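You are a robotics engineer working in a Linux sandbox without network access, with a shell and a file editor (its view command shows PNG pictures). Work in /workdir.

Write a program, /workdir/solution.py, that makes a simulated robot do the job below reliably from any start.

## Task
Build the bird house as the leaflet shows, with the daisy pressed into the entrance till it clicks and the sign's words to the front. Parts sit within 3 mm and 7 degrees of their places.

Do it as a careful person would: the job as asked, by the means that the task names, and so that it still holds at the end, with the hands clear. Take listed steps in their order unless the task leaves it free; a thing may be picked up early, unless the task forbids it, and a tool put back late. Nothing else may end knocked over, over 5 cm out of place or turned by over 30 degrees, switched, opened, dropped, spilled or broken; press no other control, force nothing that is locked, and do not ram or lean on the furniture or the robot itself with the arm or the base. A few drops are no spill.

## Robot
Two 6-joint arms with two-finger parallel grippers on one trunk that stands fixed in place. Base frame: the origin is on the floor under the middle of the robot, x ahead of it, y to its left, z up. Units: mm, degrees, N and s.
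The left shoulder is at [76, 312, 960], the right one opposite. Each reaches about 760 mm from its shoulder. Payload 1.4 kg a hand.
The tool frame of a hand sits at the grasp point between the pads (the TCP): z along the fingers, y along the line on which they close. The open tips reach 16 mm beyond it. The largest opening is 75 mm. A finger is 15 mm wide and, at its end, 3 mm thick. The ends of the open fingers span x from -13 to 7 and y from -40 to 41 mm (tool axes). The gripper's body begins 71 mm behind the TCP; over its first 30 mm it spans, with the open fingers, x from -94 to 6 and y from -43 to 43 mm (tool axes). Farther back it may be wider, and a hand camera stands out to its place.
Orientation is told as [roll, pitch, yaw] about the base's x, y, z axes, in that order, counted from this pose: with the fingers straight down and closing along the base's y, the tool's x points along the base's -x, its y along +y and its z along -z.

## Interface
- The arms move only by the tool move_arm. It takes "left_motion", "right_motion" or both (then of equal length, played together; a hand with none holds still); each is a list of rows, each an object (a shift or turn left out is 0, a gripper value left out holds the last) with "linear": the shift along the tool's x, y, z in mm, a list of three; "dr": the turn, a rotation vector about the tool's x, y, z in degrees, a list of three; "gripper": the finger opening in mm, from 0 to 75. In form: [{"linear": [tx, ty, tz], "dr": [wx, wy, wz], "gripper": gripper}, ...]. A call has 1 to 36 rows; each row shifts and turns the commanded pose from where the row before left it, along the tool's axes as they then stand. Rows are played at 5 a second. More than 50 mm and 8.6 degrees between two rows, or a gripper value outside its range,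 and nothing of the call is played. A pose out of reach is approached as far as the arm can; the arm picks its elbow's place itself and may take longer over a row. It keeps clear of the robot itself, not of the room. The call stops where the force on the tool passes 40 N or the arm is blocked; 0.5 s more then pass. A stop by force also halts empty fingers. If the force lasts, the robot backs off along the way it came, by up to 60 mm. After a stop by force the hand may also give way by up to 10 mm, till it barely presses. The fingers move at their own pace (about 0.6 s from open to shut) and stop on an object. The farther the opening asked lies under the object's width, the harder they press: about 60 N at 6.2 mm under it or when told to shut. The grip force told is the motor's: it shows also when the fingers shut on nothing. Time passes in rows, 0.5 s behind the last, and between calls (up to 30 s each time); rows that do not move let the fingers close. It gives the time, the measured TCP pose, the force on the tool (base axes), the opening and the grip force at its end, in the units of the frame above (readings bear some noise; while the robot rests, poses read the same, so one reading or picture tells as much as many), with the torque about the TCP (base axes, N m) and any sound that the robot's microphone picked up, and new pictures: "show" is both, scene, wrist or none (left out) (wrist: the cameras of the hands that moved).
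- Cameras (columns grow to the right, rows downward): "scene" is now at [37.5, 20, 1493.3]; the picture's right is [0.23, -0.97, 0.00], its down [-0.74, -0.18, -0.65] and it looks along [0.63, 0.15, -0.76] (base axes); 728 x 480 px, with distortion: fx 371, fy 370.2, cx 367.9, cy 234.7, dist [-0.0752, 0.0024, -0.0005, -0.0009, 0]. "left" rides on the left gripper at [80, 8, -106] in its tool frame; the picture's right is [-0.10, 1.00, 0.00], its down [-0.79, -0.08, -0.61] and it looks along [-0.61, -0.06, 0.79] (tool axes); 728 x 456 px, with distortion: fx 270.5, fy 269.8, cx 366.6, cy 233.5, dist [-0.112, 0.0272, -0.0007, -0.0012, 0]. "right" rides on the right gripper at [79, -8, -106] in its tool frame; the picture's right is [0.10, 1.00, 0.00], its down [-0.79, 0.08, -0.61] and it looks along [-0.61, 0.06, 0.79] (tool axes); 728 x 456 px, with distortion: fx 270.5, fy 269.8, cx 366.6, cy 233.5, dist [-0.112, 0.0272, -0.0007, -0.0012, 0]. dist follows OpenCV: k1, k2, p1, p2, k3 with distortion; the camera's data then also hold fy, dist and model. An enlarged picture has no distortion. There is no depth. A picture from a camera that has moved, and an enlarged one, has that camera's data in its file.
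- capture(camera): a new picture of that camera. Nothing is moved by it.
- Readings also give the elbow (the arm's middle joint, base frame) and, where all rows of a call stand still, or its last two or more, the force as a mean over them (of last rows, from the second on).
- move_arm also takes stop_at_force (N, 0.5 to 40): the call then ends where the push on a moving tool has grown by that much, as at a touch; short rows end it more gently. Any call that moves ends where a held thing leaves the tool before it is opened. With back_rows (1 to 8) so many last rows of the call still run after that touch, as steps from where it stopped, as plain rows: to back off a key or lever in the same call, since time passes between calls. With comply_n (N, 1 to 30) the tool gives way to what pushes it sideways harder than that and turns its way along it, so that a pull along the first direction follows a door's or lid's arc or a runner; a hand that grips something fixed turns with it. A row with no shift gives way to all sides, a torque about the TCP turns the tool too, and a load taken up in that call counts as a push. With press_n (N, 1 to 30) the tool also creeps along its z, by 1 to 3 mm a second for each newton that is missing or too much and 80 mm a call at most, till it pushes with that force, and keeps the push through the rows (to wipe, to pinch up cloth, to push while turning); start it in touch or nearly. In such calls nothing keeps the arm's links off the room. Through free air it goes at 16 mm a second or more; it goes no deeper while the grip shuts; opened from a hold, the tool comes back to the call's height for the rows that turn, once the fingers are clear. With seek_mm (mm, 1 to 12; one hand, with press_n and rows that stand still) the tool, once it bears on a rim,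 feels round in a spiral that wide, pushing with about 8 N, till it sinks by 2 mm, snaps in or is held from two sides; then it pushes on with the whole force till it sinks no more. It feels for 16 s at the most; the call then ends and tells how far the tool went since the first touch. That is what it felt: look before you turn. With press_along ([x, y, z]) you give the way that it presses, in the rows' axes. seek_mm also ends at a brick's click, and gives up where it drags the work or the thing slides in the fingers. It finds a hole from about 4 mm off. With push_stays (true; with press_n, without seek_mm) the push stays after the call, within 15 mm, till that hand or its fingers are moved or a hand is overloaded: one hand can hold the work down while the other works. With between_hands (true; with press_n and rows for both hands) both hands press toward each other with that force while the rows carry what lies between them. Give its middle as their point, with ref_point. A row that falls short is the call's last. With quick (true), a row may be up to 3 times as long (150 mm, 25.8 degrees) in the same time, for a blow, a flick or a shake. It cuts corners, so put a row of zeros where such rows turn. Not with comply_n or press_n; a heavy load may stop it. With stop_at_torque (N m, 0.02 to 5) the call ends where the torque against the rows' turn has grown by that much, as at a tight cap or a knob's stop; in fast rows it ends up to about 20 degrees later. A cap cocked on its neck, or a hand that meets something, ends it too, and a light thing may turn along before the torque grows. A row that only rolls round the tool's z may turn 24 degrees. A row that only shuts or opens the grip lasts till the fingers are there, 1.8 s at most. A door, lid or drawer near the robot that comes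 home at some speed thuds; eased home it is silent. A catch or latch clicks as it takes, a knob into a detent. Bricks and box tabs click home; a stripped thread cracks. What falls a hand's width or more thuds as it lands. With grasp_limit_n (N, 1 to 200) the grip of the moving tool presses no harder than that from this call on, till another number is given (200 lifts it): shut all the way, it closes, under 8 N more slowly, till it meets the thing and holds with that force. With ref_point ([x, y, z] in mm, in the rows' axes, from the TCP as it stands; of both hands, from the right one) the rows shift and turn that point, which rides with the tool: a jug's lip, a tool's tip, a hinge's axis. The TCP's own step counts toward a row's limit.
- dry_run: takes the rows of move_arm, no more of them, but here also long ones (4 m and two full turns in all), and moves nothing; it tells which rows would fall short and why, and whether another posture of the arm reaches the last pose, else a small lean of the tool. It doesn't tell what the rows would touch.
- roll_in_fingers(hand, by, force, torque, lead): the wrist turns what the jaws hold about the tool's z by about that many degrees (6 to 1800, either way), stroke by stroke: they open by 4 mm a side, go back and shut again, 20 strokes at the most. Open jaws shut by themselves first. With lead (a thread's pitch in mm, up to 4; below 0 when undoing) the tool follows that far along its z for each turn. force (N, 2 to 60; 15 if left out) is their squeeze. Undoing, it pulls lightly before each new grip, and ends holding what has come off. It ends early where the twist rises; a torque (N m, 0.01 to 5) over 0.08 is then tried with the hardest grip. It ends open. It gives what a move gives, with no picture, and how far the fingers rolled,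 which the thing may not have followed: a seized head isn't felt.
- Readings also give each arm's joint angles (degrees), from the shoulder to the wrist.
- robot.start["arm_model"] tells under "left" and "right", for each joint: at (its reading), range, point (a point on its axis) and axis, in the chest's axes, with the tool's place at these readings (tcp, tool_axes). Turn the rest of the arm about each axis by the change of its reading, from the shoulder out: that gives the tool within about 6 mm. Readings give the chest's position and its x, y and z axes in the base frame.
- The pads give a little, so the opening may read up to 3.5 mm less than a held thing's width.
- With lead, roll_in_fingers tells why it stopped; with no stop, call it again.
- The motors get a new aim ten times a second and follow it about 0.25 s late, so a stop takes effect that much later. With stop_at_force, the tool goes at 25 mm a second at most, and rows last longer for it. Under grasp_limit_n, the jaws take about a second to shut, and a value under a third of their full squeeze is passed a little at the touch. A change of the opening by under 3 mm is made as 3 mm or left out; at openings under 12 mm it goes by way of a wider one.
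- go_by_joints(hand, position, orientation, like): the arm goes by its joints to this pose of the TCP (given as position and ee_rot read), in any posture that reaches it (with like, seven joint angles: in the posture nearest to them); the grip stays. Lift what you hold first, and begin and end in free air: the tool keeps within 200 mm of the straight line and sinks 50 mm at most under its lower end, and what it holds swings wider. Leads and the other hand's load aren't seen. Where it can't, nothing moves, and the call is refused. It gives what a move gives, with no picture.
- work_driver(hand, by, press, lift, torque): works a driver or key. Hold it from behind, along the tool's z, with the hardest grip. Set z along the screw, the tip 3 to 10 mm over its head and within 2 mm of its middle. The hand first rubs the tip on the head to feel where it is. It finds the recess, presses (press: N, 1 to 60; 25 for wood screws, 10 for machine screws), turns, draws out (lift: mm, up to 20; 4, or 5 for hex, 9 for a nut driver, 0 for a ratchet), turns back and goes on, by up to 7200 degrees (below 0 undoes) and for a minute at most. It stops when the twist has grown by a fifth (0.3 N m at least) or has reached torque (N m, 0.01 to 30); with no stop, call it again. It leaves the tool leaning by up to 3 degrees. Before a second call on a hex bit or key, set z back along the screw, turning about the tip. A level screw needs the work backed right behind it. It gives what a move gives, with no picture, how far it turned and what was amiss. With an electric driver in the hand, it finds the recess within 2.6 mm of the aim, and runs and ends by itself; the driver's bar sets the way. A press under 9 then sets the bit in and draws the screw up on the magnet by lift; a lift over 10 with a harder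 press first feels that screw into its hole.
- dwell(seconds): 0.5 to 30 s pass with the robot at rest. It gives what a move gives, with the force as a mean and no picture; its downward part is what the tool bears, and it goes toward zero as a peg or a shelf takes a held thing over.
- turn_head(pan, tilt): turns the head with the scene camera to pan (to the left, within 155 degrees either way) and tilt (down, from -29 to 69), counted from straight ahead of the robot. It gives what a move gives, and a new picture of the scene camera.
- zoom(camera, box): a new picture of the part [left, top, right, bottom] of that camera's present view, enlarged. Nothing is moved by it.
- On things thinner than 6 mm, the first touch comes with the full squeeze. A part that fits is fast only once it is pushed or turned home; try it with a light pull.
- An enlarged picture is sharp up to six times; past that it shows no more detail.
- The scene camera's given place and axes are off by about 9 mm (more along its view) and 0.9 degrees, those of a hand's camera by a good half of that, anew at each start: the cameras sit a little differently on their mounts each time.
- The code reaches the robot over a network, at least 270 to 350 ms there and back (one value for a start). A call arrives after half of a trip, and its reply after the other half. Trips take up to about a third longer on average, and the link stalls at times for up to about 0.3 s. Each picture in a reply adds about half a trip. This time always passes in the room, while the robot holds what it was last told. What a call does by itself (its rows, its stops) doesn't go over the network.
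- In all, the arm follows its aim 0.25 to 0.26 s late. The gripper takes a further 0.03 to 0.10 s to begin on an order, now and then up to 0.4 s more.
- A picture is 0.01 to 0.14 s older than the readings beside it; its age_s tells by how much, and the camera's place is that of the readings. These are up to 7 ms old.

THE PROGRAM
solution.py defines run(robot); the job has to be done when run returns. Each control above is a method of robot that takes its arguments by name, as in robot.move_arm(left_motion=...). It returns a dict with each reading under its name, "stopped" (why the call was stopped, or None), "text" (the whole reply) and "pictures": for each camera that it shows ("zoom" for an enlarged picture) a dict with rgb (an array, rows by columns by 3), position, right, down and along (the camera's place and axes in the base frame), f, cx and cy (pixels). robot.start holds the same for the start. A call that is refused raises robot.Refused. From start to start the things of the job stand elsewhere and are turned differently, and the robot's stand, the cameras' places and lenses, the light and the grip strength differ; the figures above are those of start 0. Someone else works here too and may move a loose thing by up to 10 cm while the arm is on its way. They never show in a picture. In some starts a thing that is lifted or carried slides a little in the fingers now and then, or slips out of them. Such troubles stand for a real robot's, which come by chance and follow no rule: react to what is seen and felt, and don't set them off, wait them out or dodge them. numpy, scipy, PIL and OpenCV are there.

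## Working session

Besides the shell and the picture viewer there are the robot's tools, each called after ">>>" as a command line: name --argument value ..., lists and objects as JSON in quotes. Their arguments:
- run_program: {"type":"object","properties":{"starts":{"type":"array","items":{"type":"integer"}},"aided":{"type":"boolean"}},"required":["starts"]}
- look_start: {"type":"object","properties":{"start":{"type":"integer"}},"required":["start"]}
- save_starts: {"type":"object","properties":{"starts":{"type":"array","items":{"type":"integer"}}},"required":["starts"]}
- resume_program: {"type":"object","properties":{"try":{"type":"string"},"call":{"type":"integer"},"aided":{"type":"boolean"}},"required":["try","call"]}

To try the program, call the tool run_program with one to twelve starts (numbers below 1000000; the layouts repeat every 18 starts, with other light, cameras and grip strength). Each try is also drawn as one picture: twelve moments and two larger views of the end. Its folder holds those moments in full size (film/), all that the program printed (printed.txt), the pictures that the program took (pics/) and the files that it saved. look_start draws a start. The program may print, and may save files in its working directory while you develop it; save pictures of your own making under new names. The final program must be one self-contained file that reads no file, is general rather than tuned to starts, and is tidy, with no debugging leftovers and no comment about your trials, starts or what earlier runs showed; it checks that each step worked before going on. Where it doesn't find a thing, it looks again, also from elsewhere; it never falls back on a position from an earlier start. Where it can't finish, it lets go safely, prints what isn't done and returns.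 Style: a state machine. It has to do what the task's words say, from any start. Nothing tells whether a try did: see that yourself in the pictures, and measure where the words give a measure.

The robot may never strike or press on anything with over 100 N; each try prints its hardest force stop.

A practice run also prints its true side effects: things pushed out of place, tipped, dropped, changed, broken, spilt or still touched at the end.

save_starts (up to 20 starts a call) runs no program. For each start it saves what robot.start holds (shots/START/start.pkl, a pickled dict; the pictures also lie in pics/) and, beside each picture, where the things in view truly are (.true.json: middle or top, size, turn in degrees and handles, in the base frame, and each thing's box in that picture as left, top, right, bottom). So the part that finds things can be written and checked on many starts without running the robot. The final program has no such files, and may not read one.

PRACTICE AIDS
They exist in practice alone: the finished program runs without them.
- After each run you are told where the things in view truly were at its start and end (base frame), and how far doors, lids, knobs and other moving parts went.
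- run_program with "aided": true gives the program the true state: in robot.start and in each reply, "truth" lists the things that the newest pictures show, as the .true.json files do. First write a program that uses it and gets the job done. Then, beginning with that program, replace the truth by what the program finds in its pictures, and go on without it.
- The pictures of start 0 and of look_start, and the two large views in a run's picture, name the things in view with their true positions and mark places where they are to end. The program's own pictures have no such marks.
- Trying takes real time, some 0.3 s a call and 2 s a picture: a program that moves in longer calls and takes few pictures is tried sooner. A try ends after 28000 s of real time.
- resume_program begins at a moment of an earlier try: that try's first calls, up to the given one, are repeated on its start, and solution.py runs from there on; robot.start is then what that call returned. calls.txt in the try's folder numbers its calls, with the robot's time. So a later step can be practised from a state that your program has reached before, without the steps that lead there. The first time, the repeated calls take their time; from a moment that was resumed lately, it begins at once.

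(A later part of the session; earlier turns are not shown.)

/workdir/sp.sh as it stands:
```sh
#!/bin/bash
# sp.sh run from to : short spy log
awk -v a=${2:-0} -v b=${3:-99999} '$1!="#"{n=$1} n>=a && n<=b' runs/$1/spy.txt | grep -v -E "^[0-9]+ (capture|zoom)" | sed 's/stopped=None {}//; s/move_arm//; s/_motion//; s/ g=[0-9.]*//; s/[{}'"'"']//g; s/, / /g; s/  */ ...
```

>>> run_program --starts '[260,261,262,263,264,265,266,267,268,269]'

```text
start 260: the program ran to its end; ended at 1398 s after 783 calls; force stops 0; side effects: none; picture: runs/049_start260/film.png
truly, at the start (base frame, mm): lawn plate middle [533.0, 44.0, 758.0], turned 106.0 degrees; corner post middle [436.0, 457.0, 812.0], turned -86.0 degrees; corner post middle [440.0, 387.0, 812.0], turned -86.0 degrees; corner post middle [445.0, 317.0, 812.0], turned -86.0 degrees; corner post middle [449.0, 247.0, 812.0], turned -86.0 degrees; side wall middle [528.0, 423.0, 806.0], turned -86.0 degrees; side wall middle [536.0, 293.0, 806.0], turned -86.0 degrees; plain gable middle [638.0, 429.0, 833.0], turned -86.0 degrees; entrance gable middle [646.0, 300.0, 833.0], turned -86.0 degrees; pitched roof middle [625.0, -200.0, 802.0], turned -90.0 degrees; picket fence middle [435.0, -160.0, 782.0], turned -90.0 degrees; picket fence middle [435.0, -260.0, 782.0], turned -90.0 degrees; garden sign middle [515.0, -340.0, 800.0], turned -90.0 degrees; wooden bird middle [702.0, -363.0, 772.0], turned -160.0 degrees; daisy ring middle [505.0, -170.0, 768.0], turned -90.0 degrees; art brush middle [390.0, -540.0, 755.0], turned -90.0 degrees
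truly, at the end (base frame, mm): lawn plate middle [469.0, 38.0, 758.0], turned -90.0 degrees; corner post middle [449.0, 80.0, 811.0], turned -89.0 degrees; corner post middle [533.0, 80.0, 811.0], turned -91.0 degrees; corner post middle [533.0, -3.0, 811.0], turned -179.0 degrees; corner post middle [449.0, -4.0, 811.0], turned 88.0 degrees; side wall middle [491.0, 80.0, 816.0], turned -180.0 degrees; side wall middle [491.0, -4.0, 816.0], turned -180.0 degrees; plain gable middle [533.0, 39.0, 843.0], turned -90.0 degrees; entrance gable middle [449.0, 39.0, 843.0], turned -90.0 degrees; pitched roof middle [490.0, 39.0, 900.0], turned -90.0 degrees; picket fence middle [401.0, 98.0, 780.0], turned -90.0 degrees; picket fence middle [401.0, -23.0, 780.0], turned -90.0 degrees; garden sign middle [423.0, 111.0, 798.0], turned -90.0 degrees; wooden bird middle [491.0, 40.0, 957.0], turned -90.0 degrees; daisy ring middle [444.0, 39.0, 850.0], turned -149.0 degrees; art brush middle [390.0, -540.0, 755.0], turned -90.0 degrees
truly, parts that move: thirty second key slides from 0 (shut) to 2 (open) mm: -0 at the start, -0 to -0 on the way, -0 at the end
The bird house is built.
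cpu 126.418726328 calls 783 t 1395.8

start 261: the program ran to its end; ended at 1444 s after 780 calls; force stops 0; side effects: none; picture: runs/049_start261/film.png
truly, at the start (base frame, mm): lawn plate middle [477.0, -12.0, 758.0], turned 6.0 degrees; corner post middle [381.0, 370.0, 812.0], turned -84.0 degrees; corner post middle [388.0, 300.0, 812.0], turned -84.0 degrees; corner post middle [395.0, 230.0, 812.0], turned -84.0 degrees; corner post middle [402.0, 161.0, 812.0], turned -84.0 degrees; side wall middle [475.0, 339.0, 806.0], turned -84.0 degrees; side wall middle [488.0, 209.0, 806.0], turned -84.0 degrees; plain gable middle [584.0, 350.0, 833.0], turned -84.0 degrees; entrance gable middle [597.0, 220.0, 833.0], turned -84.0 degrees; pitched roof middle [559.0, -237.0, 802.0], turned -88.0 degrees; picket fence middle [368.0, -202.0, 782.0], turned -88.0 degrees; picket fence middle [370.0, -302.0, 782.0], turned -88.0 degrees; garden sign middle [452.0, -380.0, 800.0], turned -88.0 degrees; wooden bird middle [605.0, -391.0, 778.0], turned -162.0 degrees; daisy ring middle [426.0, -289.0, 768.0], turned -77.0 degrees; art brush middle [340.0, -590.0, 755.0], turned -90.0 degrees
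truly, at the end (base frame, mm): lawn plate middle [430.0, 21.0, 758.0], turned -90.0 degrees; corner post middle [411.0, -21.0, 811.0], turned -90.0 degrees; corner post middle [494.0, 64.0, 811.0], turned -90.0 degrees; corner post middle [495.0, -20.0, 811.0], turned -90.0 degrees; corner post middle [410.0, 63.0, 811.0], turned 93.0 degrees; side wall middle [452.0, 64.0, 816.0], turned -179.0 degrees; side wall middle [453.0, -21.0, 816.0], turned -179.0 degrees; plain gable middle [495.0, 22.0, 843.0], turned -89.0 degrees; entrance gable middle [411.0, 21.0, 843.0], turned -90.0 degrees; pitched roof middle [453.0, 22.0, 900.0], turned -89.0 degrees; picket fence middle [362.0, 81.0, 780.0], turned -89.0 degrees; picket fence middle [362.0, -39.0, 780.0], turned -89.0 degrees; garden sign middle [384.0, 95.0, 798.0], turned -90.0 degrees; wooden bird middle [453.0, 23.0, 957.0], turned -89.0 degrees; daisy ring middle [405.0, 21.0, 850.0], turned -86.0 degrees; art brush middle [340.0, -590.0, 755.0], turned -90.0 degrees
truly, parts that move: thirty second key slides from 0 (shut) to 2 (open) mm: -0 at the start, -0 to -0 on the way, -0 at the end
Setback: the roof sticks on its way in.
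   at call 695
Setback: the roof has slid in the fingers.
   at call 707
The bird house is built.
cpu 137.055483828 calls 780 t 1441.3

start 262: the program ran to its end; ended at 1307 s after 746 calls; force stops 0; side effects: none; picture: runs/049_start262/film.png
truly, at the start (base frame, mm): lawn plate middle [501.0, 76.0, 758.0], turned -93.0 degrees; corner post middle [386.0, 466.0, 812.0], turned -95.0 degrees; corner post middle [380.0, 396.0, 812.0], turned -95.0 degrees; corner post middle [375.0, 327.0, 812.0], turned -95.0 degrees; corner post middle [369.0, 257.0, 812.0], turned -95.0 degrees; side wall middle [473.0, 419.0, 806.0], turned -95.0 degrees; side wall middle [462.0, 289.0, 806.0], turned -95.0 degrees; plain gable middle [582.0, 410.0, 833.0], turned -95.0 degrees; entrance gable middle [572.0, 281.0, 833.0], turned -95.0 degrees; pitched roof middle [584.0, -189.0, 802.0], turned -88.0 degrees; picket fence middle [393.0, -155.0, 782.0], turned -88.0 degrees; picket fence middle [396.0, -255.0, 782.0], turned -88.0 degrees; garden sign middle [478.0, -332.0, 800.0], turned -88.0 degrees; wooden bird middle [624.0, -337.0, 778.0], turned -149.0 degrees; daisy ring middle [473.0, -212.0, 768.0], turned -177.0 degrees; art brush middle [340.0, -540.0, 755.0], turned -90.0 degrees
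truly, at the end (base frame, mm): lawn plate middle [430.0, 35.0, 758.0], turned -90.0 degrees; corner post middle [410.0, -7.0, 811.0], turned -92.0 degrees; corner post middle [493.0, 78.0, 811.0], turned -90.0 degrees; corner post middle [494.0, -6.0, 811.0], turned -88.0 degrees; corner post middle [409.0, 77.0, 811.0], turned -88.0 degrees; side wall middle [452.0, 78.0, 816.0], turned -179.0 degrees; side wall middle [453.0, -7.0, 816.0], turned -180.0 degrees; plain gable middle [494.0, 36.0, 843.0], turned -89.0 degrees; entrance gable middle [410.0, 35.0, 843.0], turned -89.0 degrees; pitched roof middle [452.0, 36.0, 900.0], turned -89.0 degrees; picket fence middle [361.0, 95.0, 780.0], turned -90.0 degrees; picket fence middle [362.0, -26.0, 780.0], turned -89.0 degrees; garden sign middle [383.0, 107.0, 798.0], turned -91.0 degrees; wooden bird middle [452.0, 37.0, 957.0], turned -88.0 degrees; daisy ring middle [405.0, 35.0, 850.0], turned 91.0 degrees; art brush middle [340.0, -540.0, 755.0], turned -90.0 degrees
truly, parts that move: thirty second key slides from 0 (shut) to 2 (open) mm: -0 at the start, -0 to -0 on the way, -0 at the end
Setback: the post has slid in the fingers.
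   at call 165
Setback: the side wall has slid in the fingers.
   at call 263
The bird house is built.
cpu 118.925848658 calls 746 t 1304.7

start 263: the program ran to its end; ended at 1675 s after 882 calls; force stops 0; side effects: none; picture: runs/049_start263/film.png
truly, at the start (base frame, mm): lawn plate middle [550.0, -13.0, 758.0], turned 92.0 degrees; corner post middle [415.0, 366.0, 812.0], turned -84.0 degrees; corner post middle [423.0, 296.0, 812.0], turned -84.0 degrees; corner post middle [431.0, 227.0, 812.0], turned -84.0 degrees; corner post middle [439.0, 157.0, 812.0], turned -84.0 degrees; side wall middle [509.0, 336.0, 806.0], turned -84.0 degrees; side wall middle [524.0, 207.0, 806.0], turned -84.0 degrees; plain gable middle [619.0, 348.0, 833.0], turned -84.0 degrees; entrance gable middle [633.0, 219.0, 833.0], turned -84.0 degrees; pitched roof middle [613.0, -246.0, 802.0], turned -91.0 degrees; picket fence middle [424.0, -203.0, 782.0], turned -91.0 degrees; picket fence middle [422.0, -303.0, 782.0], turned -91.0 degrees; garden sign middle [501.0, -384.0, 800.0], turned -91.0 degrees; wooden bird middle [656.0, -378.0, 778.0], turned 24.0 degrees; daisy ring middle [501.0, -268.0, 768.0], turned -120.0 degrees; art brush middle [390.0, -590.0, 755.0], turned -90.0 degrees
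truly, at the end (base frame, mm): lawn plate middle [457.0, 16.0, 758.0], turned -92.0 degrees; corner post middle [439.0, 59.0, 811.0], turned -91.0 degrees; corner post middle [523.0, 55.0, 811.0], turned -92.0 degrees; corner post middle [519.0, -29.0, 811.0], turned -2.0 degrees; corner post middle [436.0, -26.0, 811.0], turned 88.0 degrees; side wall middle [481.0, 57.0, 816.0], turned 178.0 degrees; side wall middle [478.0, -28.0, 816.0], turned 178.0 degrees; plain gable middle [521.0, 13.0, 843.0], turned -92.0 degrees; entrance gable middle [437.0, 16.0, 843.0], turned -92.0 degrees; pitched roof middle [478.0, 14.0, 900.0], turned -92.0 degrees; picket fence middle [391.0, 78.0, 780.0], turned -93.0 degrees; picket fence middle [387.0, -41.0, 780.0], turned -92.0 degrees; garden sign middle [414.0, 91.0, 798.0], turned -92.0 degrees; wooden bird middle [478.0, 16.0, 957.0], turned -93.0 degrees; daisy ring middle [431.0, 16.0, 850.0], turned 88.0 degrees; art brush middle [390.0, -590.0, 755.0], turned -90.0 degrees
Setback: the post has slid in the fingers.
   at call 168
Setback: the left arm does not get the post to its place.
   at call 185
Setback: the left arm was stopped on its way.
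   at call 188
Setback: the post is not where it was.
   at call 333
The bird house is built.
cpu 212.296025897 calls 882 t 1673.1

start 264: the program ran to its end; ended at 1271 s after 673 calls; force stops 0; side effects: none; picture: runs/049_start264/film.png
truly, at the start (base frame, mm): lawn plate middle [350.0, 42.0, 758.0], turned -82.0 degrees; corner post middle [223.0, 446.0, 812.0], turned -88.0 degrees; corner post middle [226.0, 376.0, 812.0], turned -88.0 degrees; corner post middle [228.0, 306.0, 812.0], turned -88.0 degrees; corner post middle [231.0, 236.0, 812.0], turned -88.0 degrees; side wall middle [315.0, 409.0, 806.0], turned -88.0 degrees; side wall middle [319.0, 279.0, 806.0], turned -88.0 degrees; plain gable middle [425.0, 413.0, 833.0], turned -88.0 degrees; entrance gable middle [429.0, 283.0, 833.0], turned -88.0 degrees; pitched roof middle [418.0, -203.0, 802.0], turned -89.0 degrees; picket fence middle [227.0, -168.0, 782.0], turned -89.0 degrees; picket fence middle [230.0, -268.0, 782.0], turned -89.0 degrees; garden sign middle [312.0, -346.0, 800.0], turned -89.0 degrees; wooden bird middle [468.0, -333.0, 778.0], turned -167.0 degrees; daisy ring middle [260.0, -373.0, 768.0], turned -1.0 degrees; roof board middle [339.0, -250.0, 759.0], turned -89.0 degrees
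truly, at the end (base frame, mm): lawn plate middle [421.0, 25.0, 758.0], turned -89.0 degrees; corner post middle [402.0, -17.0, 811.0], turned -179.0 degrees; corner post middle [490.0, 68.0, 813.0], turned 91.0 degrees; corner post middle [491.0, -17.0, 813.0], turned -179.0 degrees; corner post middle [401.0, 67.0, 811.0], turned -89.0 degrees; side wall middle [444.0, 68.0, 816.0], turned -179.0 degrees; side wall middle [445.0, -17.0, 816.0], turned 180.0 degrees; plain gable middle [494.0, 26.0, 843.0], turned -89.0 degrees; entrance gable middle [401.0, 25.0, 843.0], turned -91.0 degrees; pitched roof middle [418.0, -203.0, 802.0], turned -89.0 degrees; picket fence middle [227.0, -168.0, 782.0], turned -89.0 degrees; picket fence middle [230.0, -268.0, 782.0], turned -89.0 degrees; garden sign middle [312.0, -346.0, 800.0], turned -89.0 degrees; wooden bird middle [468.0, -333.0, 778.0], turned -167.0 degrees; daisy ring middle [260.0, -373.0, 768.0], turned -1.0 degrees; art brush middle [190.0, -540.0, 755.0], turned -90.0 degrees
Setback: the post has slid in the fingers.
   at call 264
Setback: the side wall has slid in the fingers.
   at call 465
Setback: the plain gable cannot be brought to its place.
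   at call 658
Setback: the plain gable cannot be brought to its place.
   at call 661
Setback: the plain gable cannot be brought to its place.
   at call 664
Setback: the plain gable cannot be brought to its place.
   at call 667
Setback: the plain gable cannot be brought to its place.
   at call 670
Setback: the plain gable cannot be brought to its place.
   at call 673
Not done: plain gable, daisy, sign, fence, fence, roof, bird.
cpu 116.972452139 calls 673 t 1269.0

start 265: the program ran to its end; ended at 2278 s after 1224 calls; force stops 0; side effects: none; picture: runs/049_start265/film.png
truly, at the start (base frame, mm): lawn plate middle [456.0, -74.0, 758.0], turned -168.0 degrees; corner post middle [279.0, 340.0, 812.0], turned -91.0 degrees; corner post middle [278.0, 270.0, 812.0], turned -91.0 degrees; corner post middle [277.0, 200.0, 812.0], turned -91.0 degrees; corner post middle [276.0, 130.0, 812.0], turned -91.0 degrees; side wall middle [368.0, 299.0, 806.0], turned -91.0 degrees; side wall middle [366.0, 169.0, 806.0], turned -91.0 degrees; plain gable middle [478.0, 297.0, 833.0], turned -91.0 degrees; entrance gable middle [476.0, 167.0, 833.0], turned -91.0 degrees; pitched roof middle [465.0, -292.0, 802.0], turned -91.0 degrees; picket fence middle [276.0, -250.0, 782.0], turned -91.0 degrees; picket fence middle [275.0, -350.0, 782.0], turned -91.0 degrees; garden sign middle [354.0, -431.0, 800.0], turned -91.0 degrees; wooden bird middle [572.0, -418.0, 757.0], turned 91.0 degrees; daisy ring middle [351.0, -286.0, 768.0], turned -29.0 degrees; roof board middle [385.0, -336.0, 759.0], turned -91.0 degrees
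truly, at the end (base frame, mm): lawn plate middle [428.0, -32.0, 758.0], turned -91.0 degrees; corner post middle [409.0, 10.0, 811.0], turned 179.0 degrees; corner post middle [493.0, 9.0, 811.0], turned -1.0 degrees; corner post middle [408.0, -74.0, 811.0], turned -1.0 degrees; side wall middle [451.0, 10.0, 816.0], turned 179.0 degrees; plain gable middle [493.0, -32.0, 843.0], turned -90.0 degrees; entrance gable middle [408.0, -32.0, 843.0], turned -90.0 degrees; pitched roof middle [450.0, -32.0, 900.0], turned -90.0 degrees; picket fence middle [361.0, 29.0, 780.0], turned -91.0 degrees; picket fence middle [359.0, -92.0, 780.0], turned 89.0 degrees; garden sign middle [383.0, 42.0, 798.0], turned -91.0 degrees; wooden bird middle [450.0, -30.0, 957.0], turned -90.0 degrees; daisy ring middle [403.0, -32.0, 850.0], turned -90.0 degrees; art brush middle [240.0, -640.0, 755.0], turned -90.0 degrees; gel swatch tile middle [340.0, -550.0, 751.0], turned -90.0 degrees; gel swatch tile middle [340.0, -640.0, 751.0], turned -90.0 degrees
truly, parts that move: thirty second key slides from 0 (shut) to 2 (open) mm: -0 at the start, -0 to -0 on the way, -0 at the end
Setback: the side wall has slid in the fingers.
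   at call 265
Setback: the entrance gable has slid in the fingers.
   at call 420
Setback: the fence does not go in.
   at call 818
Setback: the fence does not go in.
   at call 957
Setback: the fence has slid in the fingers.
   at call 969
The bird house is built.
cpu 240.999668226 calls 1224 t 2276.1

start 266: the program ran to its end; ended at 1417 s after 787 calls; force stops 0; side effects: none; picture: runs/049_start266/film.png
truly, at the start (base frame, mm): lawn plate middle [472.0, 0.0, 758.0], turned -171.0 degrees; corner post middle [380.0, 410.0, 812.0], turned -91.0 degrees; corner post middle [379.0, 340.0, 812.0], turned -91.0 degrees; corner post middle [379.0, 270.0, 812.0], turned -91.0 degrees; corner post middle [378.0, 200.0, 812.0], turned -91.0 degrees; side wall middle [469.0, 369.0, 806.0], turned -91.0 degrees; side wall middle [468.0, 239.0, 806.0], turned -91.0 degrees; plain gable middle [579.0, 368.0, 833.0], turned -91.0 degrees; entrance gable middle [578.0, 238.0, 833.0], turned -91.0 degrees; pitched roof middle [575.0, -250.0, 802.0], turned -90.0 degrees; picket fence middle [385.0, -210.0, 782.0], turned -90.0 degrees; picket fence middle [385.0, -310.0, 782.0], turned -90.0 degrees; garden sign middle [465.0, -390.0, 800.0], turned -90.0 degrees; wooden bird middle [644.0, -379.0, 778.0], turned -170.0 degrees; daisy ring middle [380.0, -409.0, 768.0], turned 0.0 degrees; art brush middle [340.0, -590.0, 755.0], turned -90.0 degrees
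truly, at the end (base frame, mm): lawn plate middle [425.0, 28.0, 758.0], turned -89.0 degrees; corner post middle [405.0, 70.0, 811.0], turned -89.0 degrees; corner post middle [405.0, -14.0, 811.0], turned -90.0 degrees; entrance gable middle [405.0, 28.0, 843.0], turned -90.0 degrees; pitched roof middle [447.0, 28.0, 900.0], turned -90.0 degrees; picket fence middle [357.0, 87.0, 780.0], turned -89.0 degrees; picket fence middle [358.0, -33.0, 780.0], turned -89.0 degrees; garden sign middle [379.0, 100.0, 798.0], turned -90.0 degrees; wooden bird middle [447.0, 30.0, 957.0], turned -90.0 degrees; daisy ring middle [399.0, 28.0, 850.0], turned 90.0 degrees; art brush middle [340.0, -590.0, 755.0], turned -90.0 degrees; gel swatch tile middle [440.0, -500.0, 751.0], turned -90.0 degrees; gel swatch tile middle [440.0, -590.0, 751.0], turned -90.0 degrees; gel pot lid middle [450.0, -730.0, 783.0], turned -90.0 degrees; gel pot middle [450.0, -730.0, 768.0], turned -90.0 degrees; blue t-shirt middle [421.0, 793.0, 782.0], its own corners (two of the hem, then the upper outer ends) [[426.0, 714.0, 751.0], [417.0, 786.0, 751.0], [519.0, 842.0, 751.0], [344.0, 738.0, 751.0]], the middle of its top edge [443.0, 877.0, 755.0], 21% lying open
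truly, parts that move: thirty second key slides from 0 (shut) to 2 (open) mm: -0 at the start, -0 to -0 on the way, -0 at the end; sixty second key slides from 0 (shut) to 2 (open) mm: -0 at the start, -0 to -0 on the way, -0 at the end
Setback: the post has slid in the fingers.
   at call 181
Setback: the side wall has slid in the fingers.
   at call 316
The bird house is built.
cpu 146.940433171 calls 787 t 1414.9

start 267: the program ran to its end; ended at 1521 s after 856 calls; force stops 0; side effects: none; picture: runs/049_start267/film.png
truly, at the start (base frame, mm): lawn plate middle [369.0, 77.0, 758.0], turned 71.0 degrees; corner post middle [285.0, 460.0, 812.0], turned -90.0 degrees; corner post middle [285.0, 390.0, 812.0], turned -90.0 degrees; corner post middle [285.0, 320.0, 812.0], turned -90.0 degrees; corner post middle [285.0, 250.0, 812.0], turned -90.0 degrees; side wall middle [375.0, 420.0, 806.0], turned -90.0 degrees; side wall middle [375.0, 290.0, 806.0], turned -90.0 degrees; plain gable middle [485.0, 420.0, 833.0], turned -90.0 degrees; entrance gable middle [485.0, 290.0, 833.0], turned -90.0 degrees; pitched roof middle [494.0, -174.0, 802.0], turned -89.0 degrees; picket fence middle [304.0, -137.0, 782.0], turned -89.0 degrees; picket fence middle [306.0, -237.0, 782.0], turned -89.0 degrees; garden sign middle [387.0, -316.0, 800.0], turned -89.0 degrees; wooden bird middle [506.0, -348.0, 778.0], turned -14.0 degrees; daisy ring middle [371.0, -95.0, 768.0], turned -90.0 degrees; roof board middle [415.0, -220.0, 759.0], turned -89.0 degrees
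truly, at the end (base frame, mm): lawn plate middle [435.0, 45.0, 758.0], turned -91.0 degrees; corner post middle [416.0, 87.0, 811.0], turned 179.0 degrees; corner post middle [415.0, 3.0, 811.0], turned 179.0 degrees; entrance gable middle [415.0, 44.0, 843.0], turned -91.0 degrees; pitched roof middle [457.0, 44.0, 900.0], turned -90.0 degrees; picket fence middle [368.0, 105.0, 780.0], turned -91.0 degrees; picket fence middle [366.0, -15.0, 780.0], turned -91.0 degrees; garden sign middle [390.0, 118.0, 798.0], turned -91.0 degrees; wooden bird middle [458.0, 46.0, 957.0], turned -91.0 degrees; daisy ring middle [410.0, 44.0, 850.0], turned 89.0 degrees; art brush middle [240.0, -540.0, 755.0], turned -90.0 degrees; gel swatch tile middle [340.0, -540.0, 751.0], turned -90.0 degrees; gel swatch tile middle [340.0, -450.0, 751.0], turned -90.0 degrees; gel pot lid middle [350.0, -680.0, 783.0], turned -90.0 degrees; gel pot middle [350.0, -680.0, 768.0], turned -90.0 degrees; thirty second key middle [507.0, -509.0, 849.0], slid to -0.0 (shut 0.0, open 2.0)
truly, parts that move: thirty second key slides from 0 (shut) to 2 (open) mm: -0 at the start, -0 to -0 on the way, -0 at the end; sixty second key slides from 0 (shut) to 2 (open) mm: -0 at the start, -0 to -0 on the way, -0 at the end
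Setback: the fence has slid in the fingers.
   at call 595
The bird house is built.
cpu 161.725941968 calls 856 t 1518.5

start 268: the program ran to its end; ended at 1739 s after 933 calls; force stops 0; side effects: none; picture: runs/049_start268/film.png
truly, at the start (base frame, mm): lawn plate middle [418.0, -63.0, 758.0], turned 5.0 degrees; corner post middle [289.0, 336.0, 812.0], turned -93.0 degrees; corner post middle [286.0, 266.0, 812.0], turned -93.0 degrees; corner post middle [282.0, 196.0, 812.0], turned -93.0 degrees; corner post middle [279.0, 126.0, 812.0], turned -93.0 degrees; side wall middle [377.0, 292.0, 806.0], turned -93.0 degrees; side wall middle [371.0, 162.0, 806.0], turned -93.0 degrees; plain gable middle [487.0, 286.0, 833.0], turned -93.0 degrees; entrance gable middle [481.0, 156.0, 833.0], turned -93.0 degrees; pitched roof middle [462.0, -291.0, 802.0], turned -94.0 degrees; picket fence middle [275.0, -239.0, 782.0], turned -94.0 degrees; picket fence middle [268.0, -339.0, 782.0], turned -94.0 degrees; garden sign middle [343.0, -424.0, 800.0], turned -94.0 degrees; wooden bird middle [521.0, -451.0, 778.0], turned -134.0 degrees; daisy ring middle [326.0, -338.0, 768.0], turned -20.0 degrees; roof board middle [379.0, -331.0, 759.0], turned -94.0 degrees
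truly, at the end (base frame, mm): lawn plate middle [438.0, -24.0, 758.0], turned -91.0 degrees; corner post middle [418.0, -66.0, 811.0], turned 179.0 degrees; corner post middle [503.0, 18.0, 811.0], turned -1.0 degrees; corner post middle [419.0, 19.0, 811.0], turned -179.0 degrees; plain gable middle [502.0, -25.0, 843.0], turned -91.0 degrees; entrance gable middle [418.0, -23.0, 843.0], turned -91.0 degrees; pitched roof middle [459.0, -24.0, 900.0], turned -91.0 degrees; picket fence middle [371.0, 38.0, 780.0], turned -91.0 degrees; picket fence middle [370.0, -82.0, 780.0], turned 89.0 degrees; garden sign middle [393.0, 50.0, 798.0], turned -91.0 degrees; wooden bird middle [459.0, -22.0, 957.0], turned -91.0 degrees; daisy ring middle [413.0, -23.0, 850.0], turned -90.0 degrees; art brush middle [240.0, -640.0, 755.0], turned -90.0 degrees; gel swatch tile middle [340.0, -550.0, 751.0], turned -90.0 degrees; gel swatch tile middle [340.0, -640.0, 751.0], turned -90.0 degrees; blue t-shirt middle [321.0, 743.0, 782.0], its own corners (two of the hem, then the upper outer ends) [[325.0, 664.0, 751.0], [317.0, 736.0, 751.0], [419.0, 792.0, 751.0], [244.0, 688.0, 751.0]], the middle of its top edge [343.0, 827.0, 755.0], 21% lying open
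truly, parts that move: thirty second key slides from 0 (shut) to 2 (open) mm: -0 at the start, -0 to -0 on the way, -0 at the end; sixty second key slides from 0 (shut) to 2 (open) mm: -0 at the start, -0 to -0 on the way, -0 at the end
Setback: the side wall has slid in the fingers.
   at call 273
Setback: the fence has slid in the fingers.
   at call 732
The bird house is built.
cpu 149.488296681 calls 933 t 1736.5

start 269: the program ran to its end; ended at 2331 s after 1336 calls; force stops 0; side effects: none; picture: runs/049_start269/film.png
truly, at the start (base frame, mm): lawn plate middle [375.0, 7.0, 758.0], turned -99.0 degrees; corner post middle [277.0, 422.0, 812.0], turned -90.0 degrees; corner post middle [277.0, 352.0, 812.0], turned -90.0 degrees; corner post middle [278.0, 282.0, 812.0], turned -90.0 degrees; corner post middle [278.0, 212.0, 812.0], turned -90.0 degrees; side wall middle [367.0, 383.0, 806.0], turned -90.0 degrees; side wall middle [368.0, 253.0, 806.0], turned -90.0 degrees; plain gable middle [477.0, 384.0, 833.0], turned -90.0 degrees; entrance gable middle [478.0, 254.0, 833.0], turned -90.0 degrees; pitched roof middle [475.0, -231.0, 802.0], turned -84.0 degrees; picket fence middle [282.0, -210.0, 782.0], turned -84.0 degrees; picket fence middle [292.0, -310.0, 782.0], turned -84.0 degrees; garden sign middle [379.0, -382.0, 800.0], turned -84.0 degrees; wooden bird middle [514.0, -388.0, 778.0], turned -173.0 degrees; daisy ring middle [359.0, -200.0, 768.0], turned -170.0 degrees; roof board middle [399.0, -284.0, 759.0], turned -84.0 degrees
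truly, at the end (base frame, mm): lawn plate middle [429.0, 34.0, 758.0], turned -90.0 degrees; corner post middle [410.0, -8.0, 811.0], turned 180.0 degrees; corner post middle [493.0, 76.0, 811.0], turned -180.0 degrees; corner post middle [494.0, -8.0, 811.0], turned -1.0 degrees; corner post middle [410.0, 76.0, 811.0], turned 0.0 degrees; side wall middle [452.0, 76.0, 816.0], turned -180.0 degrees; side wall middle [452.0, -8.0, 816.0], turned -179.0 degrees; plain gable middle [494.0, 34.0, 843.0], turned -90.0 degrees; entrance gable middle [410.0, 33.0, 843.0], turned -90.0 degrees; pitched roof middle [475.0, -231.0, 802.0], turned -84.0 degrees; picket fence middle [355.0, -321.0, 758.0], turned 129.0 degrees; picket fence middle [361.0, 93.0, 780.0], turned 90.0 degrees; garden sign middle [383.0, 106.0, 798.0], turned -89.0 degrees; wooden bird middle [514.0, -387.0, 778.0], turned -173.0 degrees; daisy ring middle [404.0, 33.0, 850.0], turned 90.0 degrees; art brush middle [240.0, -590.0, 755.0], turned -90.0 degrees
truly, parts that move: thirty second key slides from 0 (shut) to 2 (open) mm: -0 at the start, -0 to -0 on the way, -0 at the end
Setback: the side wall has slid in the fingers.
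   at call 362
Setback: the fence does not go in.
   at call 798
Setback: the fence does not go in.
   at call 934
Setback: the fence has slid in the fingers.
   at call 946
Setback: the fence does not go in.
   at call 1098
Setback: the fence does not go in.
   at call 1243
Not done: fence, roof, bird.
cpu 228.043299194 calls 1336 t 2330.6
```

```bash
cd /workdir && grep -n "SLIDE\|^# pick\|Setback\|set_right" runs/049_start264/spy.txt | cut -c1-120 | tr '\n' ';'; echo; ./sp.sh 049_start264 500 660 200 | cut -c1-150
```

```text
64:# pick post 3 L20/20;309:# pick post 0 L20/20;310:# SLIDE post 22.8 0.0;328:# Setback: the post has slid in the fingers.;387:# pick post 1 L20/30;486:# pick post 2 L20/30;546:# pick side wall 4 L71/25;547:# SLIDE side wall 5.0 7.5;606:# pick side wall 5 L71/20;607:# SLIDE side wall 8.4 -4.9;628:# Setback: the side wall has slid in the fingers.;701:# pick plain gable 6 L71/30;771:# pick entrance gable 7 L71/30;772:# SLIDE entrance gable 5.9 5.7;889:# Setback: the plain gable cannot be brought to its place.;898:# Setback: the plain gable cannot be brought to its place.;907:# Setback: the plain gable cannot be brought to its place.;915:# Setback: the plain gable cannot be brought to its place.;923:# Setback: the plain gable cannot be brought to its place.;931:# Setback: the plain gable cannot be brought to its place.;
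500 left: 4 t=964.4 p=[398.4 72.7 915.5] r=[0.7 -29.5 -86.2] f=[-0.5 -0.2 -0.4] gap=69.6 
501 left: 4 t=966.0 p=[398.4 72.9 908.2] r=[0.8 -29.5 -86.2] f=[-0.6 -0.2 1.2] gap=69.6 
502 left: 4 t=967.7 p=[398.2 72.9 900.4] r=[0.7 -29.5 -86.2] f=[-1.0 0.0 0.9] gap=69.6 
503 left: 2 t=969.0 p=[398.3 72.9 897.4] r=[0.7 -29.5 -86.2] f=[0.1 0.5 0.1] gap=69.6 
504 left: 2 t=970.2 p=[398.1 72.9 896.6] r=[0.7 -29.4 -86.2] f=[0.8 0.6 1.2] gap=69.6 
505 left: 4 t=972.0 p=[397.0 72.4 897.8] r=[0.5 -29.3 -86.1] f=[0.5 0.3 -0.9] gap=69.6 
# push_home [-2.3 -1.9 18.5 -0. -0.2 0.3]
# release side wall 5 L71/0.0
506 left: 1 t=973.2 p=[397.1 72.4 897.8] r=[0.6 -29.2 -86.2] f=[0.9 -1.3 -0.9] gap=75.0 
507 left: 8 t=975.6 p=[396.8 79.1 941.8] r=[0.7 -29.0 -86.2] f=[-2.2 0.8 -1.6] gap=75.0 
# check side wall 5 L71/0.0
# seat (np.True_ array([ 0.9 0.2 0. -0.3 1. -0.6]))
# survey side wall 5 L71/0.0
510 left: 36 t=985.2 p=[222.5 519.8 1014.5] r=[-1.0 -5.7 46.8] f=[-1.6 -3.4 -2.2] gap=75.0 
511 left: 2 t=986.4 p=[199.6 527.7 1019.2] r=[-0.2 -5.1 54.1] f=[1.1 1.1 0.7] gap=75.0 
512 turn_head pan: 0 tilt: 52 t=987.8 p=[194.9 -525.4 1020.9] r=[-0.1 -4.8 -54.8] f=[-0.1 0.6 0.5] gap=74.8 
# choose side wall None
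# plan_righting side wall None
# pick plain gable 6 L71/30
515 left: 16 t=994.0 p=[414.5 418.2 929.9] r=[-4.0 -34.1 5.2] f=[-1.1 -0.2 0.6] gap=75.0 
518 left: 3 t=996.7 p=[419.2 418.7 911.5] r=[-3.3 -33.9 4.9] f=[-0.2 -0.4 1.5] gap=75.0 
519 left: 1 t=997.8 p=[417.4 417.4 908.3] r=[-2.8 -33.6 4.6] f=[0.0 0.5 0.4] gap=75.0 
520 left: 1 t=998.8 p=[417.5 418.4 906.9] r=[-2.3 -33.7 4.8] f=[-1.1 -0.5 -0.6] gap=75.0 
521 left: 1 t=999.9 p=[416.7 418.3 907.2] r=[-2.9 -33.5 5.0] f=[-0.1 -0.5 -0.4] gap=75.0 
522 left: 1 t=1001.0 p=[417.5 418.2 908.5] r=[-2.8 -33.6 5.3] f=[0.2 0.6 -0.5] gap=75.0 
523 left: 6 t=1003.1 p=[423.6 420.1 887.7] r=[-2.7 -33.9 5.1] f=[-0.1 -0.7 0.1] gap=75.0 
524 left: 1 t=1004.1 p=[421.6 418.4 883.1] r=[-2.7 -33.6 5.1] f=[-3.1 -1.1 -0.6] gap=75.0 
525 left: 1 t=1005.2 p=[422.1 418.8 884.1] r=[-2.7 -33.7 5.1] f=[-1.3 0.2 -0.2] gap=75.0 
526 left: 1 t=1006.9 p=[422.1 418.5 884.2] r=[-2.6 -33.6 5.0] f=[-0.4 -0.1 0.8] gap=69.6 
527 left: 6 t=1009.0 p=[420.4 418.7 913.9] r=[-3.0 -32.9 5.3] f=[0.0 -0.1 -2.2] gap=69.6 
# steady plain gable 6 L71/30
# carry plain gable 6 L71/30
528 left: 26 t=1015.1 p=[435.7 25.5 1040.4] r=[-7.6 -30.7 6.6] f=[-2.1 1.8 -2.4] gap=69.6 
# holderr [ 0.2 0.2 0.5 -0.1 0.2 0.2]
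# mouth [[-2.8 4.4 48.5] [-2.8 4.0 47.7]] rot [-0.6 0.7 -0.3] lag [-2.7 1.3 4. ]
# insert plain gable 6 L71/30
532 left: 6 t=1019.5 p=[440.7 25.0 1011.3] r=[-6.8 -30.2 6.7] f=[0.3 -1.2 0.4] gap=69.6 
533 left: 4 t=1021.2 p=[440.5 25.4 998.4] r=[-6.4 -29.9 6.6] f=[1.3 -0.3 1.0] gap=69.6 
# holderr [ 0.2 0.2 0.5 -0.1 0.2 0.2]
# mouth [[-1.7 1.7 5.9] [-1.7 1.8 6.2]] rot [ 0.2 -0.2 0.1] lag [-5. 2.1 0.4]
537 left: 4 t=1025.3 p=[442.3 27.2 1007.0] r=[-6.6 -30.3 6.6] f=[1.8 -1.4 -0.3] gap=69.6 
538 left: 4 t=1027.0 p=[442.0 27.5 995.2] r=[-6.4 -30.1 6.5] f=[1.3 -2.0 0.2] gap=69.6 
# holderr [ 0.2 0.2 0.5 -0.1 0.2 0.2]
# mouth [[0.3 0.1 2.8] [0.3 0.0 3.1]] rot [ 0.2 -0.3 -0.1] lag [-5.2 2.2 -0.3]
542 left: 4 t=1031.0 p=[442.0 27.9 989.6] r=[-6.5 -30.2 6.6] f=[2.2 -1.3 0.6] gap=69.6 
# lead -2.6 -> [ 0.5 -0.2 -2.7 0.1 -0.2 -0. ]
543 left: 2 t=1032.3 p=[442.5 28.7 987.8] r=[-6.7 -30.2 6.8] f=[3.4 -3.4 1.5] gap=69.6 
# lead -5.5 -> [ 0.9 -0.7 -4.5 0.1 -0. 0.1]
544 left: 2 t=1033.6 p=[442.9 29.5 982.2] r=[-6.7 -30.2 6.8] f=[1.1 -1.3 0.6] gap=69.6 
545 left: 5 t=1035.4 p=[442.7 29.4 971.7] r=[-6.8 -30.3 6.8] f=[1.0 -1.0 0.5] gap=69.6 
546 left: 4 t=1037.0 p=[443.1 29.0 960.6] r=[-6.8 -30.3 6.8] f=[1.0 -1.2 0.1] gap=69.6 
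547 left: 4 t=1038.7 p=[443.2 29.3 950.6] r=[-6.9 -30.3 6.9] f=[-0.1 -1.8 1.3] gap=69.6 
548 left: 4 t=1040.4 p=[442.5 29.4 941.3] r=[-7.0 -30.4 6.9] f=[1.2 -1.7 1.3] gap=69.6 
549 left: 4 t=1042.2 p=[442.0 29.4 933.1] r=[-7.1 -30.4 6.9] f=[1.5 0.1 1.2] gap=69.6 
550 left: 4 t=1043.9 p=[442.0 29.0 925.9] r=[-7.2 -30.4 6.9] f=[-0.2 0.4 0.7] gap=69.6 
551 left: 4 t=1045.5 p=[441.6 28.9 918.6] r=[-7.2 -30.4 6.9] f=[2.5 -1.7 0.7] gap=69.6 
552 left: 4 t=1047.2 p=[441.6 29.2 912.5] r=[-7.3 -30.4 7.0] f=[-0.1 0.1 1.2] gap=69.6 
553 left: 4 t=1048.9 p=[441.5 28.8 905.2] r=[-7.2 -30.3 6.9] f=[-0.4 0.0 -0.4] gap=69.6 
554 left: 4 t=1050.6 p=[441.3 28.8 898.4] r=[-7.2 -30.3 6.9] f=[-0.5 0.3 0.3] gap=69.6 
555 left: 2 t=1051.8 p=[441.6 29.2 896.6] r=[-7.3 -30.3 6.9] f=[0.1 -0.3 0.8] gap=69.6 
556 left: 4 t=1053.5 p=[441.7 29.2 897.6] r=[-7.5 -30.2 7.0] f=[0.1 0.6 -1.2] gap=69.6 
# push_home [-0.4 -0.4 5.4 0.1 0.7 -0.1]
# release plain gable 6 L71/30
557 left: 1 t=1054.8 p=[441.8 28.8 898.1] r=[-7.5 -30.2 7.0] f=[-0.3 0.3 -0.9] gap=75.0 
558 left: 8 t=1057.3 p=[433.0 28.7 942.2] r=[-7.8 -30.2 6.8] f=[3.6 -2.9 -1.4] gap=75.0 
# check plain gable 6 L71/30
# seat (np.True_ array([ 0.5 0.2 -0.2 0.5 0.4 -0.3]))
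# survey plain gable 6 L71/30
561 left: 36 t=1067.3 p=[288.7 494.3 1007.5] r=[1.9 -9.7 44.1] f=[-0.6 -1.2 0.0] gap=75.0 
562 left: 8 t=1069.7 p=[199.9 526.6 1019.7] r=[0.1 -5.2 54.2] f=[2.7 3.0 1.3] gap=75.0 
563 turn_head pan: 0 tilt: 52 t=1071.1 p=[194.9 -525.4 1020.9] r=[-0.1 -4.8 -54.8] f=[-0.5 1.1 -1.0] gap=74.8 
# choose plain gable None
# plan_righting plain gable None
# pick entrance gable 7 L71/30
# SLIDE entrance gable 5.9 5.7
566 left: 28 t=1079.6 p=[418.2 280.4 933.7] r=[-5.4 -27.2 5.8] f=[-1.0 0.8 0.2] gap=75.0 
569 left: 3 t=1082.5 p=[424.0 279.9 915.0] r=[-4.9 -27.5 5.6] f=[0.5 0.2 1.4] gap=75.0 
570 left: 1 t=1083.6 p=[421.9 282.1 910.7] r=[-4.6 -27.2 6.0] f=[-2.8 0.2 -0.4] gap=75.0 
571 left: 1 t=1084.6 p=[421.9 282.4 911.2] r=[-4.6 -27.2 6.3] f=[-1.2 -0.7 -0.7] gap=75.0 
572 left: 1 t=1085.6 p=[422.8 282.1 912.1] r=[-4.6 -27.5 6.3] f=[0.5 -0.7 -0.3] gap=75.0 
573 left: 1 t=1086.7 p=[422.7 281.8 912.3] r=[-4.6 -27.5 6.2] f=[0.3 -0.1 -0.9] gap=75.0 
574 left: 1 t=1087.7 p=[421.7 283.1 912.0] r=[-4.6 -27.2 6.3] f=[0.0 -0.4 -0.3] gap=75.0 
575 left: 6 t=1089.8 p=[429.0 282.8 893.6] r=[-4.6 -27.7 6.3] f=[0.8 0.9 0.6] gap=75.0 
576 left: 1 t=1090.8 p=[426.4 282.6 887.2] r=[-4.6 -27.5 6.3] f=[1.3 -0.1 0.9] gap=75.0 
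577 left: 1 t=1091.8 p=[426.6 282.7 887.4] r=[-4.6 -27.5 6.3] f=[-1.0 1.0 -0.6] gap=75.0 
578 left: 1 t=1092.9 p=[427.8 282.5 887.9] r=[-4.5 -27.2 5.9] f=[-0.7 -0.1 0.1] gap=75.0 
579 left: 1 t=1094.7 p=[427.8 282.1 888.0] r=[-4.4 -27.2 5.9] f=[-0.3 0.4 0.1] gap=69.6 
580 left: 6 t=1096.7 p=[426.1 282.6 919.4] r=[-4.4 -26.7 5.9] f=[0.1 0.2 -0.6] gap=69.6 
# steady entrance gable 7 L71/30
# carry entrance gable 7 L71/30
581 left: 22 t=1102.1 p=[350.1 22.9 1035.7] r=[-7.1 -29.5 6.2] f=[-0.9 2.0 -1.8] gap=69.6 
# holderr [-0.6 0.3 0.8 0.1 0.5 0.4]
# mouth [[0.4 7.1 39.6] [0.4 6.5 39.4]] rot [ 5.9 0.1 -0.6] lag [-4.1 -0.6 1.4]
# insert entrance gable 7 L71/30
585 left: 5 t=1106.4 p=[357.3 21.2 1018.0] r=[-6.6 -24.3 6.6] f=[-0.9 0.5 -0.1] gap=69.6 
586 left: 4 t=1108.1 p=[357.1 21.6 1005.5] r=[-6.2 -24.0 6.4] f=[1.9 -1.8 -0.4] gap=69.6 
# holderr [-0.6 0.3 0.7 0.1 0.4 0.5]
# mouth [[1.8 0.1 9.0] [1.8 0.3 8.4]] rot [0.2 0.5 0.2] lag [-4.5 1.2 -0.7]
590 left: 2 t=1111.5 p=[358.0 24.2 1009.9] r=[-6.9 -23.7 6.3] f=[2.0 -3.2 1.1] gap=69.6 
591 left: 4 t=1113.1 p=[358.2 23.6 1001.4] r=[-7.0 -23.8 6.3] f=[3.7 -3.8 2.0] gap=69.6 
# holderr [-0.5 0.3 0.7 0.1 0.4 0.5]
# mouth [[0.8 0.7 3.8] [0.8 0.5 4.1]] rot [-0.1 -0.3 -0.2] lag [-3.4 2.2 -0.2]
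595 left: 4 t=1117.0 p=[357.2 24.7 995.0] r=[-6.7 -23.5 6.7] f=[0.4 -0.3 0.8] gap=69.6 
# lead -2.6 -> [-1. -0.9 -2.3 -0.4 0. 0.4]
596 left: 2 t=1118.2 p=[357.0 23.8 992.0] r=[-6.7 -23.5 6.7] f=[0.7 -0.8 1.7] gap=69.6 
# lead -5.5 -> [-0. -1.1 -5.2 -0.3 0. 0.3]
597 left: 2 t=1119.5 p=[357.0 24.2 986.0] r=[-6.7 -23.5 6.7] f=[1.1 -0.9 1.2] gap=69.6 
598 left: 6 t=1121.5 p=[356.5 24.1 972.8] r=[-6.6 -23.4 6.7] f=[1.3 -1.0 0.1] gap=69.6 
599 left: 6 t=1123.6 p=[356.5 24.0 961.2] r=[-6.7 -23.5 6.7] f=[2.1 -1.2 0.4] gap=69.6 
600 left: 5 t=1125.5 p=[356.4 23.6 951.2] r=[-6.9 -23.6 6.8] f=[0.5 -1.0 0.1] gap=69.6 
601 left: 4 t=1127.1 p=[356.6 24.1 942.0] r=[-7.0 -23.7 6.9] f=[0.1 -0.6 -0.1] gap=69.6 
602 left: 4 t=1128.7 p=[356.5 23.3 933.1] r=[-7.0 -23.7 6.8] f=[0.4 0.3 0.2] gap=69.6 
603 left: 4 t=1130.4 p=[356.3 24.0 924.8] r=[-7.0 -23.7 6.9] f=[-2.7 2.0 0.0] gap=69.6 
604 left: 4 t=1132.1 p=[356.1 23.7 916.2] r=[-7.0 -23.7 6.9] f=[0.6 0.0 0.5] gap=69.6 
605 left: 4 t=1133.8 p=[356.5 23.3 907.6] r=[-7.0 -23.7 6.8] f=[0.1 0.5 1.0] gap=69.6 
606 left: 3 t=1135.2 p=[356.4 23.7 899.8] r=[-7.0 -23.7 6.9] f=[1.9 -3.2 1.2] gap=69.6 
607 left: 2 t=1136.4 p=[356.1 23.7 898.7] r=[-6.9 -23.6 6.8] f=[-0.6 -0.2 0.5] gap=69.6 
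608 left: 1 t=1137.5 p=[355.3 23.7 899.4] r=[-6.7 -23.5 6.7] f=[-2.2 2.4 -1.1] gap=69.6 
# push_home [-0.3 -2.8 2.7 -0.4 0. 0.4]
# release entrance gable 7 L71/30
609 left: 1 t=1138.7 p=[355.4 23.7 899.6] r=[-6.9 -23.3 6.8] f=[0.7 0.9 0.0] gap=75.0 
610 left: 8 t=1141.2 p=[346.2 23.7 942.6] r=[-6.7 -22.8 7.2] f=[-2.3 2.1 -1.0] gap=75.0 
# check entrance gable 7 L71/30
# seat (np.True_ array([-0.9 -0.6 0.2 0.1 -0.1 -0.1]))
# survey entrance gable 7 L71/30
613 left: 36 t=1150.8 p=[304.5 458.9 1003.8] r=[1.8 -8.7 41.6] f=[-0.9 -0.3 -1.7] gap=75.0 
614 left: 11 t=1153.8 p=[199.3 526.0 1019.4] r=[0.4 -4.9 54.1] f=[1.5 1.4 1.4] gap=75.0 
615 turn_head pan: 0 tilt: 52 t=1155.2 p=[194.9 -525.4 1020.9] r=[-0.1 -4.8 -54.8] f=[-1.1 -0.1 0.7] gap=74.8 
# choose entrance gable None
# plan_righting entrance gable None
# turn_plate daisy None
618 left: 36 t=1177.4 p=[384.6 143.5 970.4] r=[-2.8 -17.6 13.8] f=[-0.5 0.8 0.4] gap=75.0 
619 left: 10 t=1180.3 p=[345.4 23.1 937.2] r=[-6.2 -19.7 5.7] f=[-0.8 0.7 0.8] gap=75.0 
622 left: 3 t=1183.1 p=[348.8 20.4 920.4] r=[-6.6 -20.1 5.9] f=[-0.6 0.5 1.7] gap=75.0 
623 left: 1 t=1184.1 p=[350.1 22.8 915.0] r=[-6.3 -20.2 6.2] f=[-1.3 0.5 0.8] gap=75.0 
624 left: 1 t=1185.2 p=[351.0 23.6 915.7] r=[-6.4 -20.2 6.3] f=[2.6 -3.0 1.0] gap=75.0 
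625 left: 1 t=1186.2 p=[351.0 23.6 915.5] r=[-6.4 -20.2 6.3] f=[0.1 0.2 0.6] gap=75.0 
626 left: 1 t=1187.3 p=[350.7 23.8 915.6] r=[-6.3 -20.1 6.5] f=[0.1 0.3 -0.4] gap=75.0 
627 left: 1 t=1188.4 p=[351.8 23.0 915.5] r=[-6.7 -20.4 6.6] f=[0.6 -1.1 0.8] gap=75.0 
628 left: 6 t=1190.5 p=[355.3 23.8 896.7] r=[-7.0 -20.7 6.8] f=[0.0 -1.1 1.0] gap=75.0 
629 left: 1 t=1191.6 p=[354.2 24.0 890.9] r=[-6.3 -20.2 6.6] f=[-1.6 0.5 1.1] gap=75.0 
630 left: 1 t=1192.7 p=[354.4 23.9 891.2] r=[-6.4 -20.2 6.6] f=[-1.2 1.3 -0.8] gap=75.0 
631 left: 1 t=1193.8 p=[355.0 23.4 892.5] r=[-6.5 -20.3 6.6] f=[-0.5 0.4 0.7] gap=75.0 
632 left: 1 t=1195.6 p=[355.3 22.9 892.5] r=[-6.3 -20.2 6.5] f=[1.7 -0.7 0.7] gap=69.6 
633 left: 8 stop_at_force: 20 t=1198.3 p=[372.2 22.3 891.3] r=[-4.6 -15.2 5.0] f=[-5.1 0.9 3.7] gap=69.6 
635 left: 9 t=1202.0 p=[402.9 15.7 891.2] r=[-3.3 -13.5 3.6] f=[0.3 -4.0 6.4] gap=69.6 
637 left: 5 t=1204.6 p=[419.0 11.5 890.6] r=[-3.0 -13.7 4.2] f=[-5.4 0.9 3.1] gap=69.6 
639 left: 10 t=1208.2 p=[413.4 11.2 891.8] r=[-3.7 -14.3 4.8] f=[1.5 -1.2 0.9] gap=69.6 
640 left: 1 t=1209.4 p=[412.6 12.4 891.9] r=[-3.9 -14.8 5.2] f=[5.5 -3.4 1.4] gap=69.6 
641 left: 1 t=1210.5 p=[412.1 11.6 891.4] r=[-3.8 -14.7 5.1] f=[0.6 -0.1 1.1] gap=69.6 
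642 left: 1 t=1211.5 p=[412.7 12.0 891.8] r=[-3.8 -14.6 5.4] f=[4.7 -3.6 2.7] gap=69.6 
643 left: 1 t=1212.8 p=[410.7 13.2 891.2] r=[-3.5 -14.1 5.3] f=[1.3 0.6 2.2] gap=75.0 
644 left: 8 t=1215.3 p=[398.3 19.9 927.1] r=[-1.4 -11.8 5.2] f=[-3.3 3.0 -1.9] gap=75.0 
# survey daisy None
645 left: 36 t=1223.5 p=[289.4 486.0 1012.9] r=[0.6 -6.1 44.9] f=[1.1 0.4 0.5] gap=75.0 
646 left: 8 t=1226.0 p=[200.0 524.4 1019.5] r=[0.3 -4.6 54.1] f=[1.0 0.7 1.3] gap=75.0 
647 turn_head pan: 0 tilt: 52 t=1227.4 p=[194.9 -525.4 1020.9] r=[-0.1 -4.8 -54.8] f=[-0.4 -0.1 -0.2] gap=74.8 
# choose daisy None
# plan_righting daisy None
# plan_lift plain gable None
# Setback: the plain gable cannot be brought to its place.
# recover plain gable None
# survey plain gable None
659 turn_head pan: 0 tilt: 52 t=1245.5 p=[194.9 -525.4 1020.9] r=[-0.1 -4.8 -54.8] f=[1.0 -0.3 0.6] gap=74.8 
```

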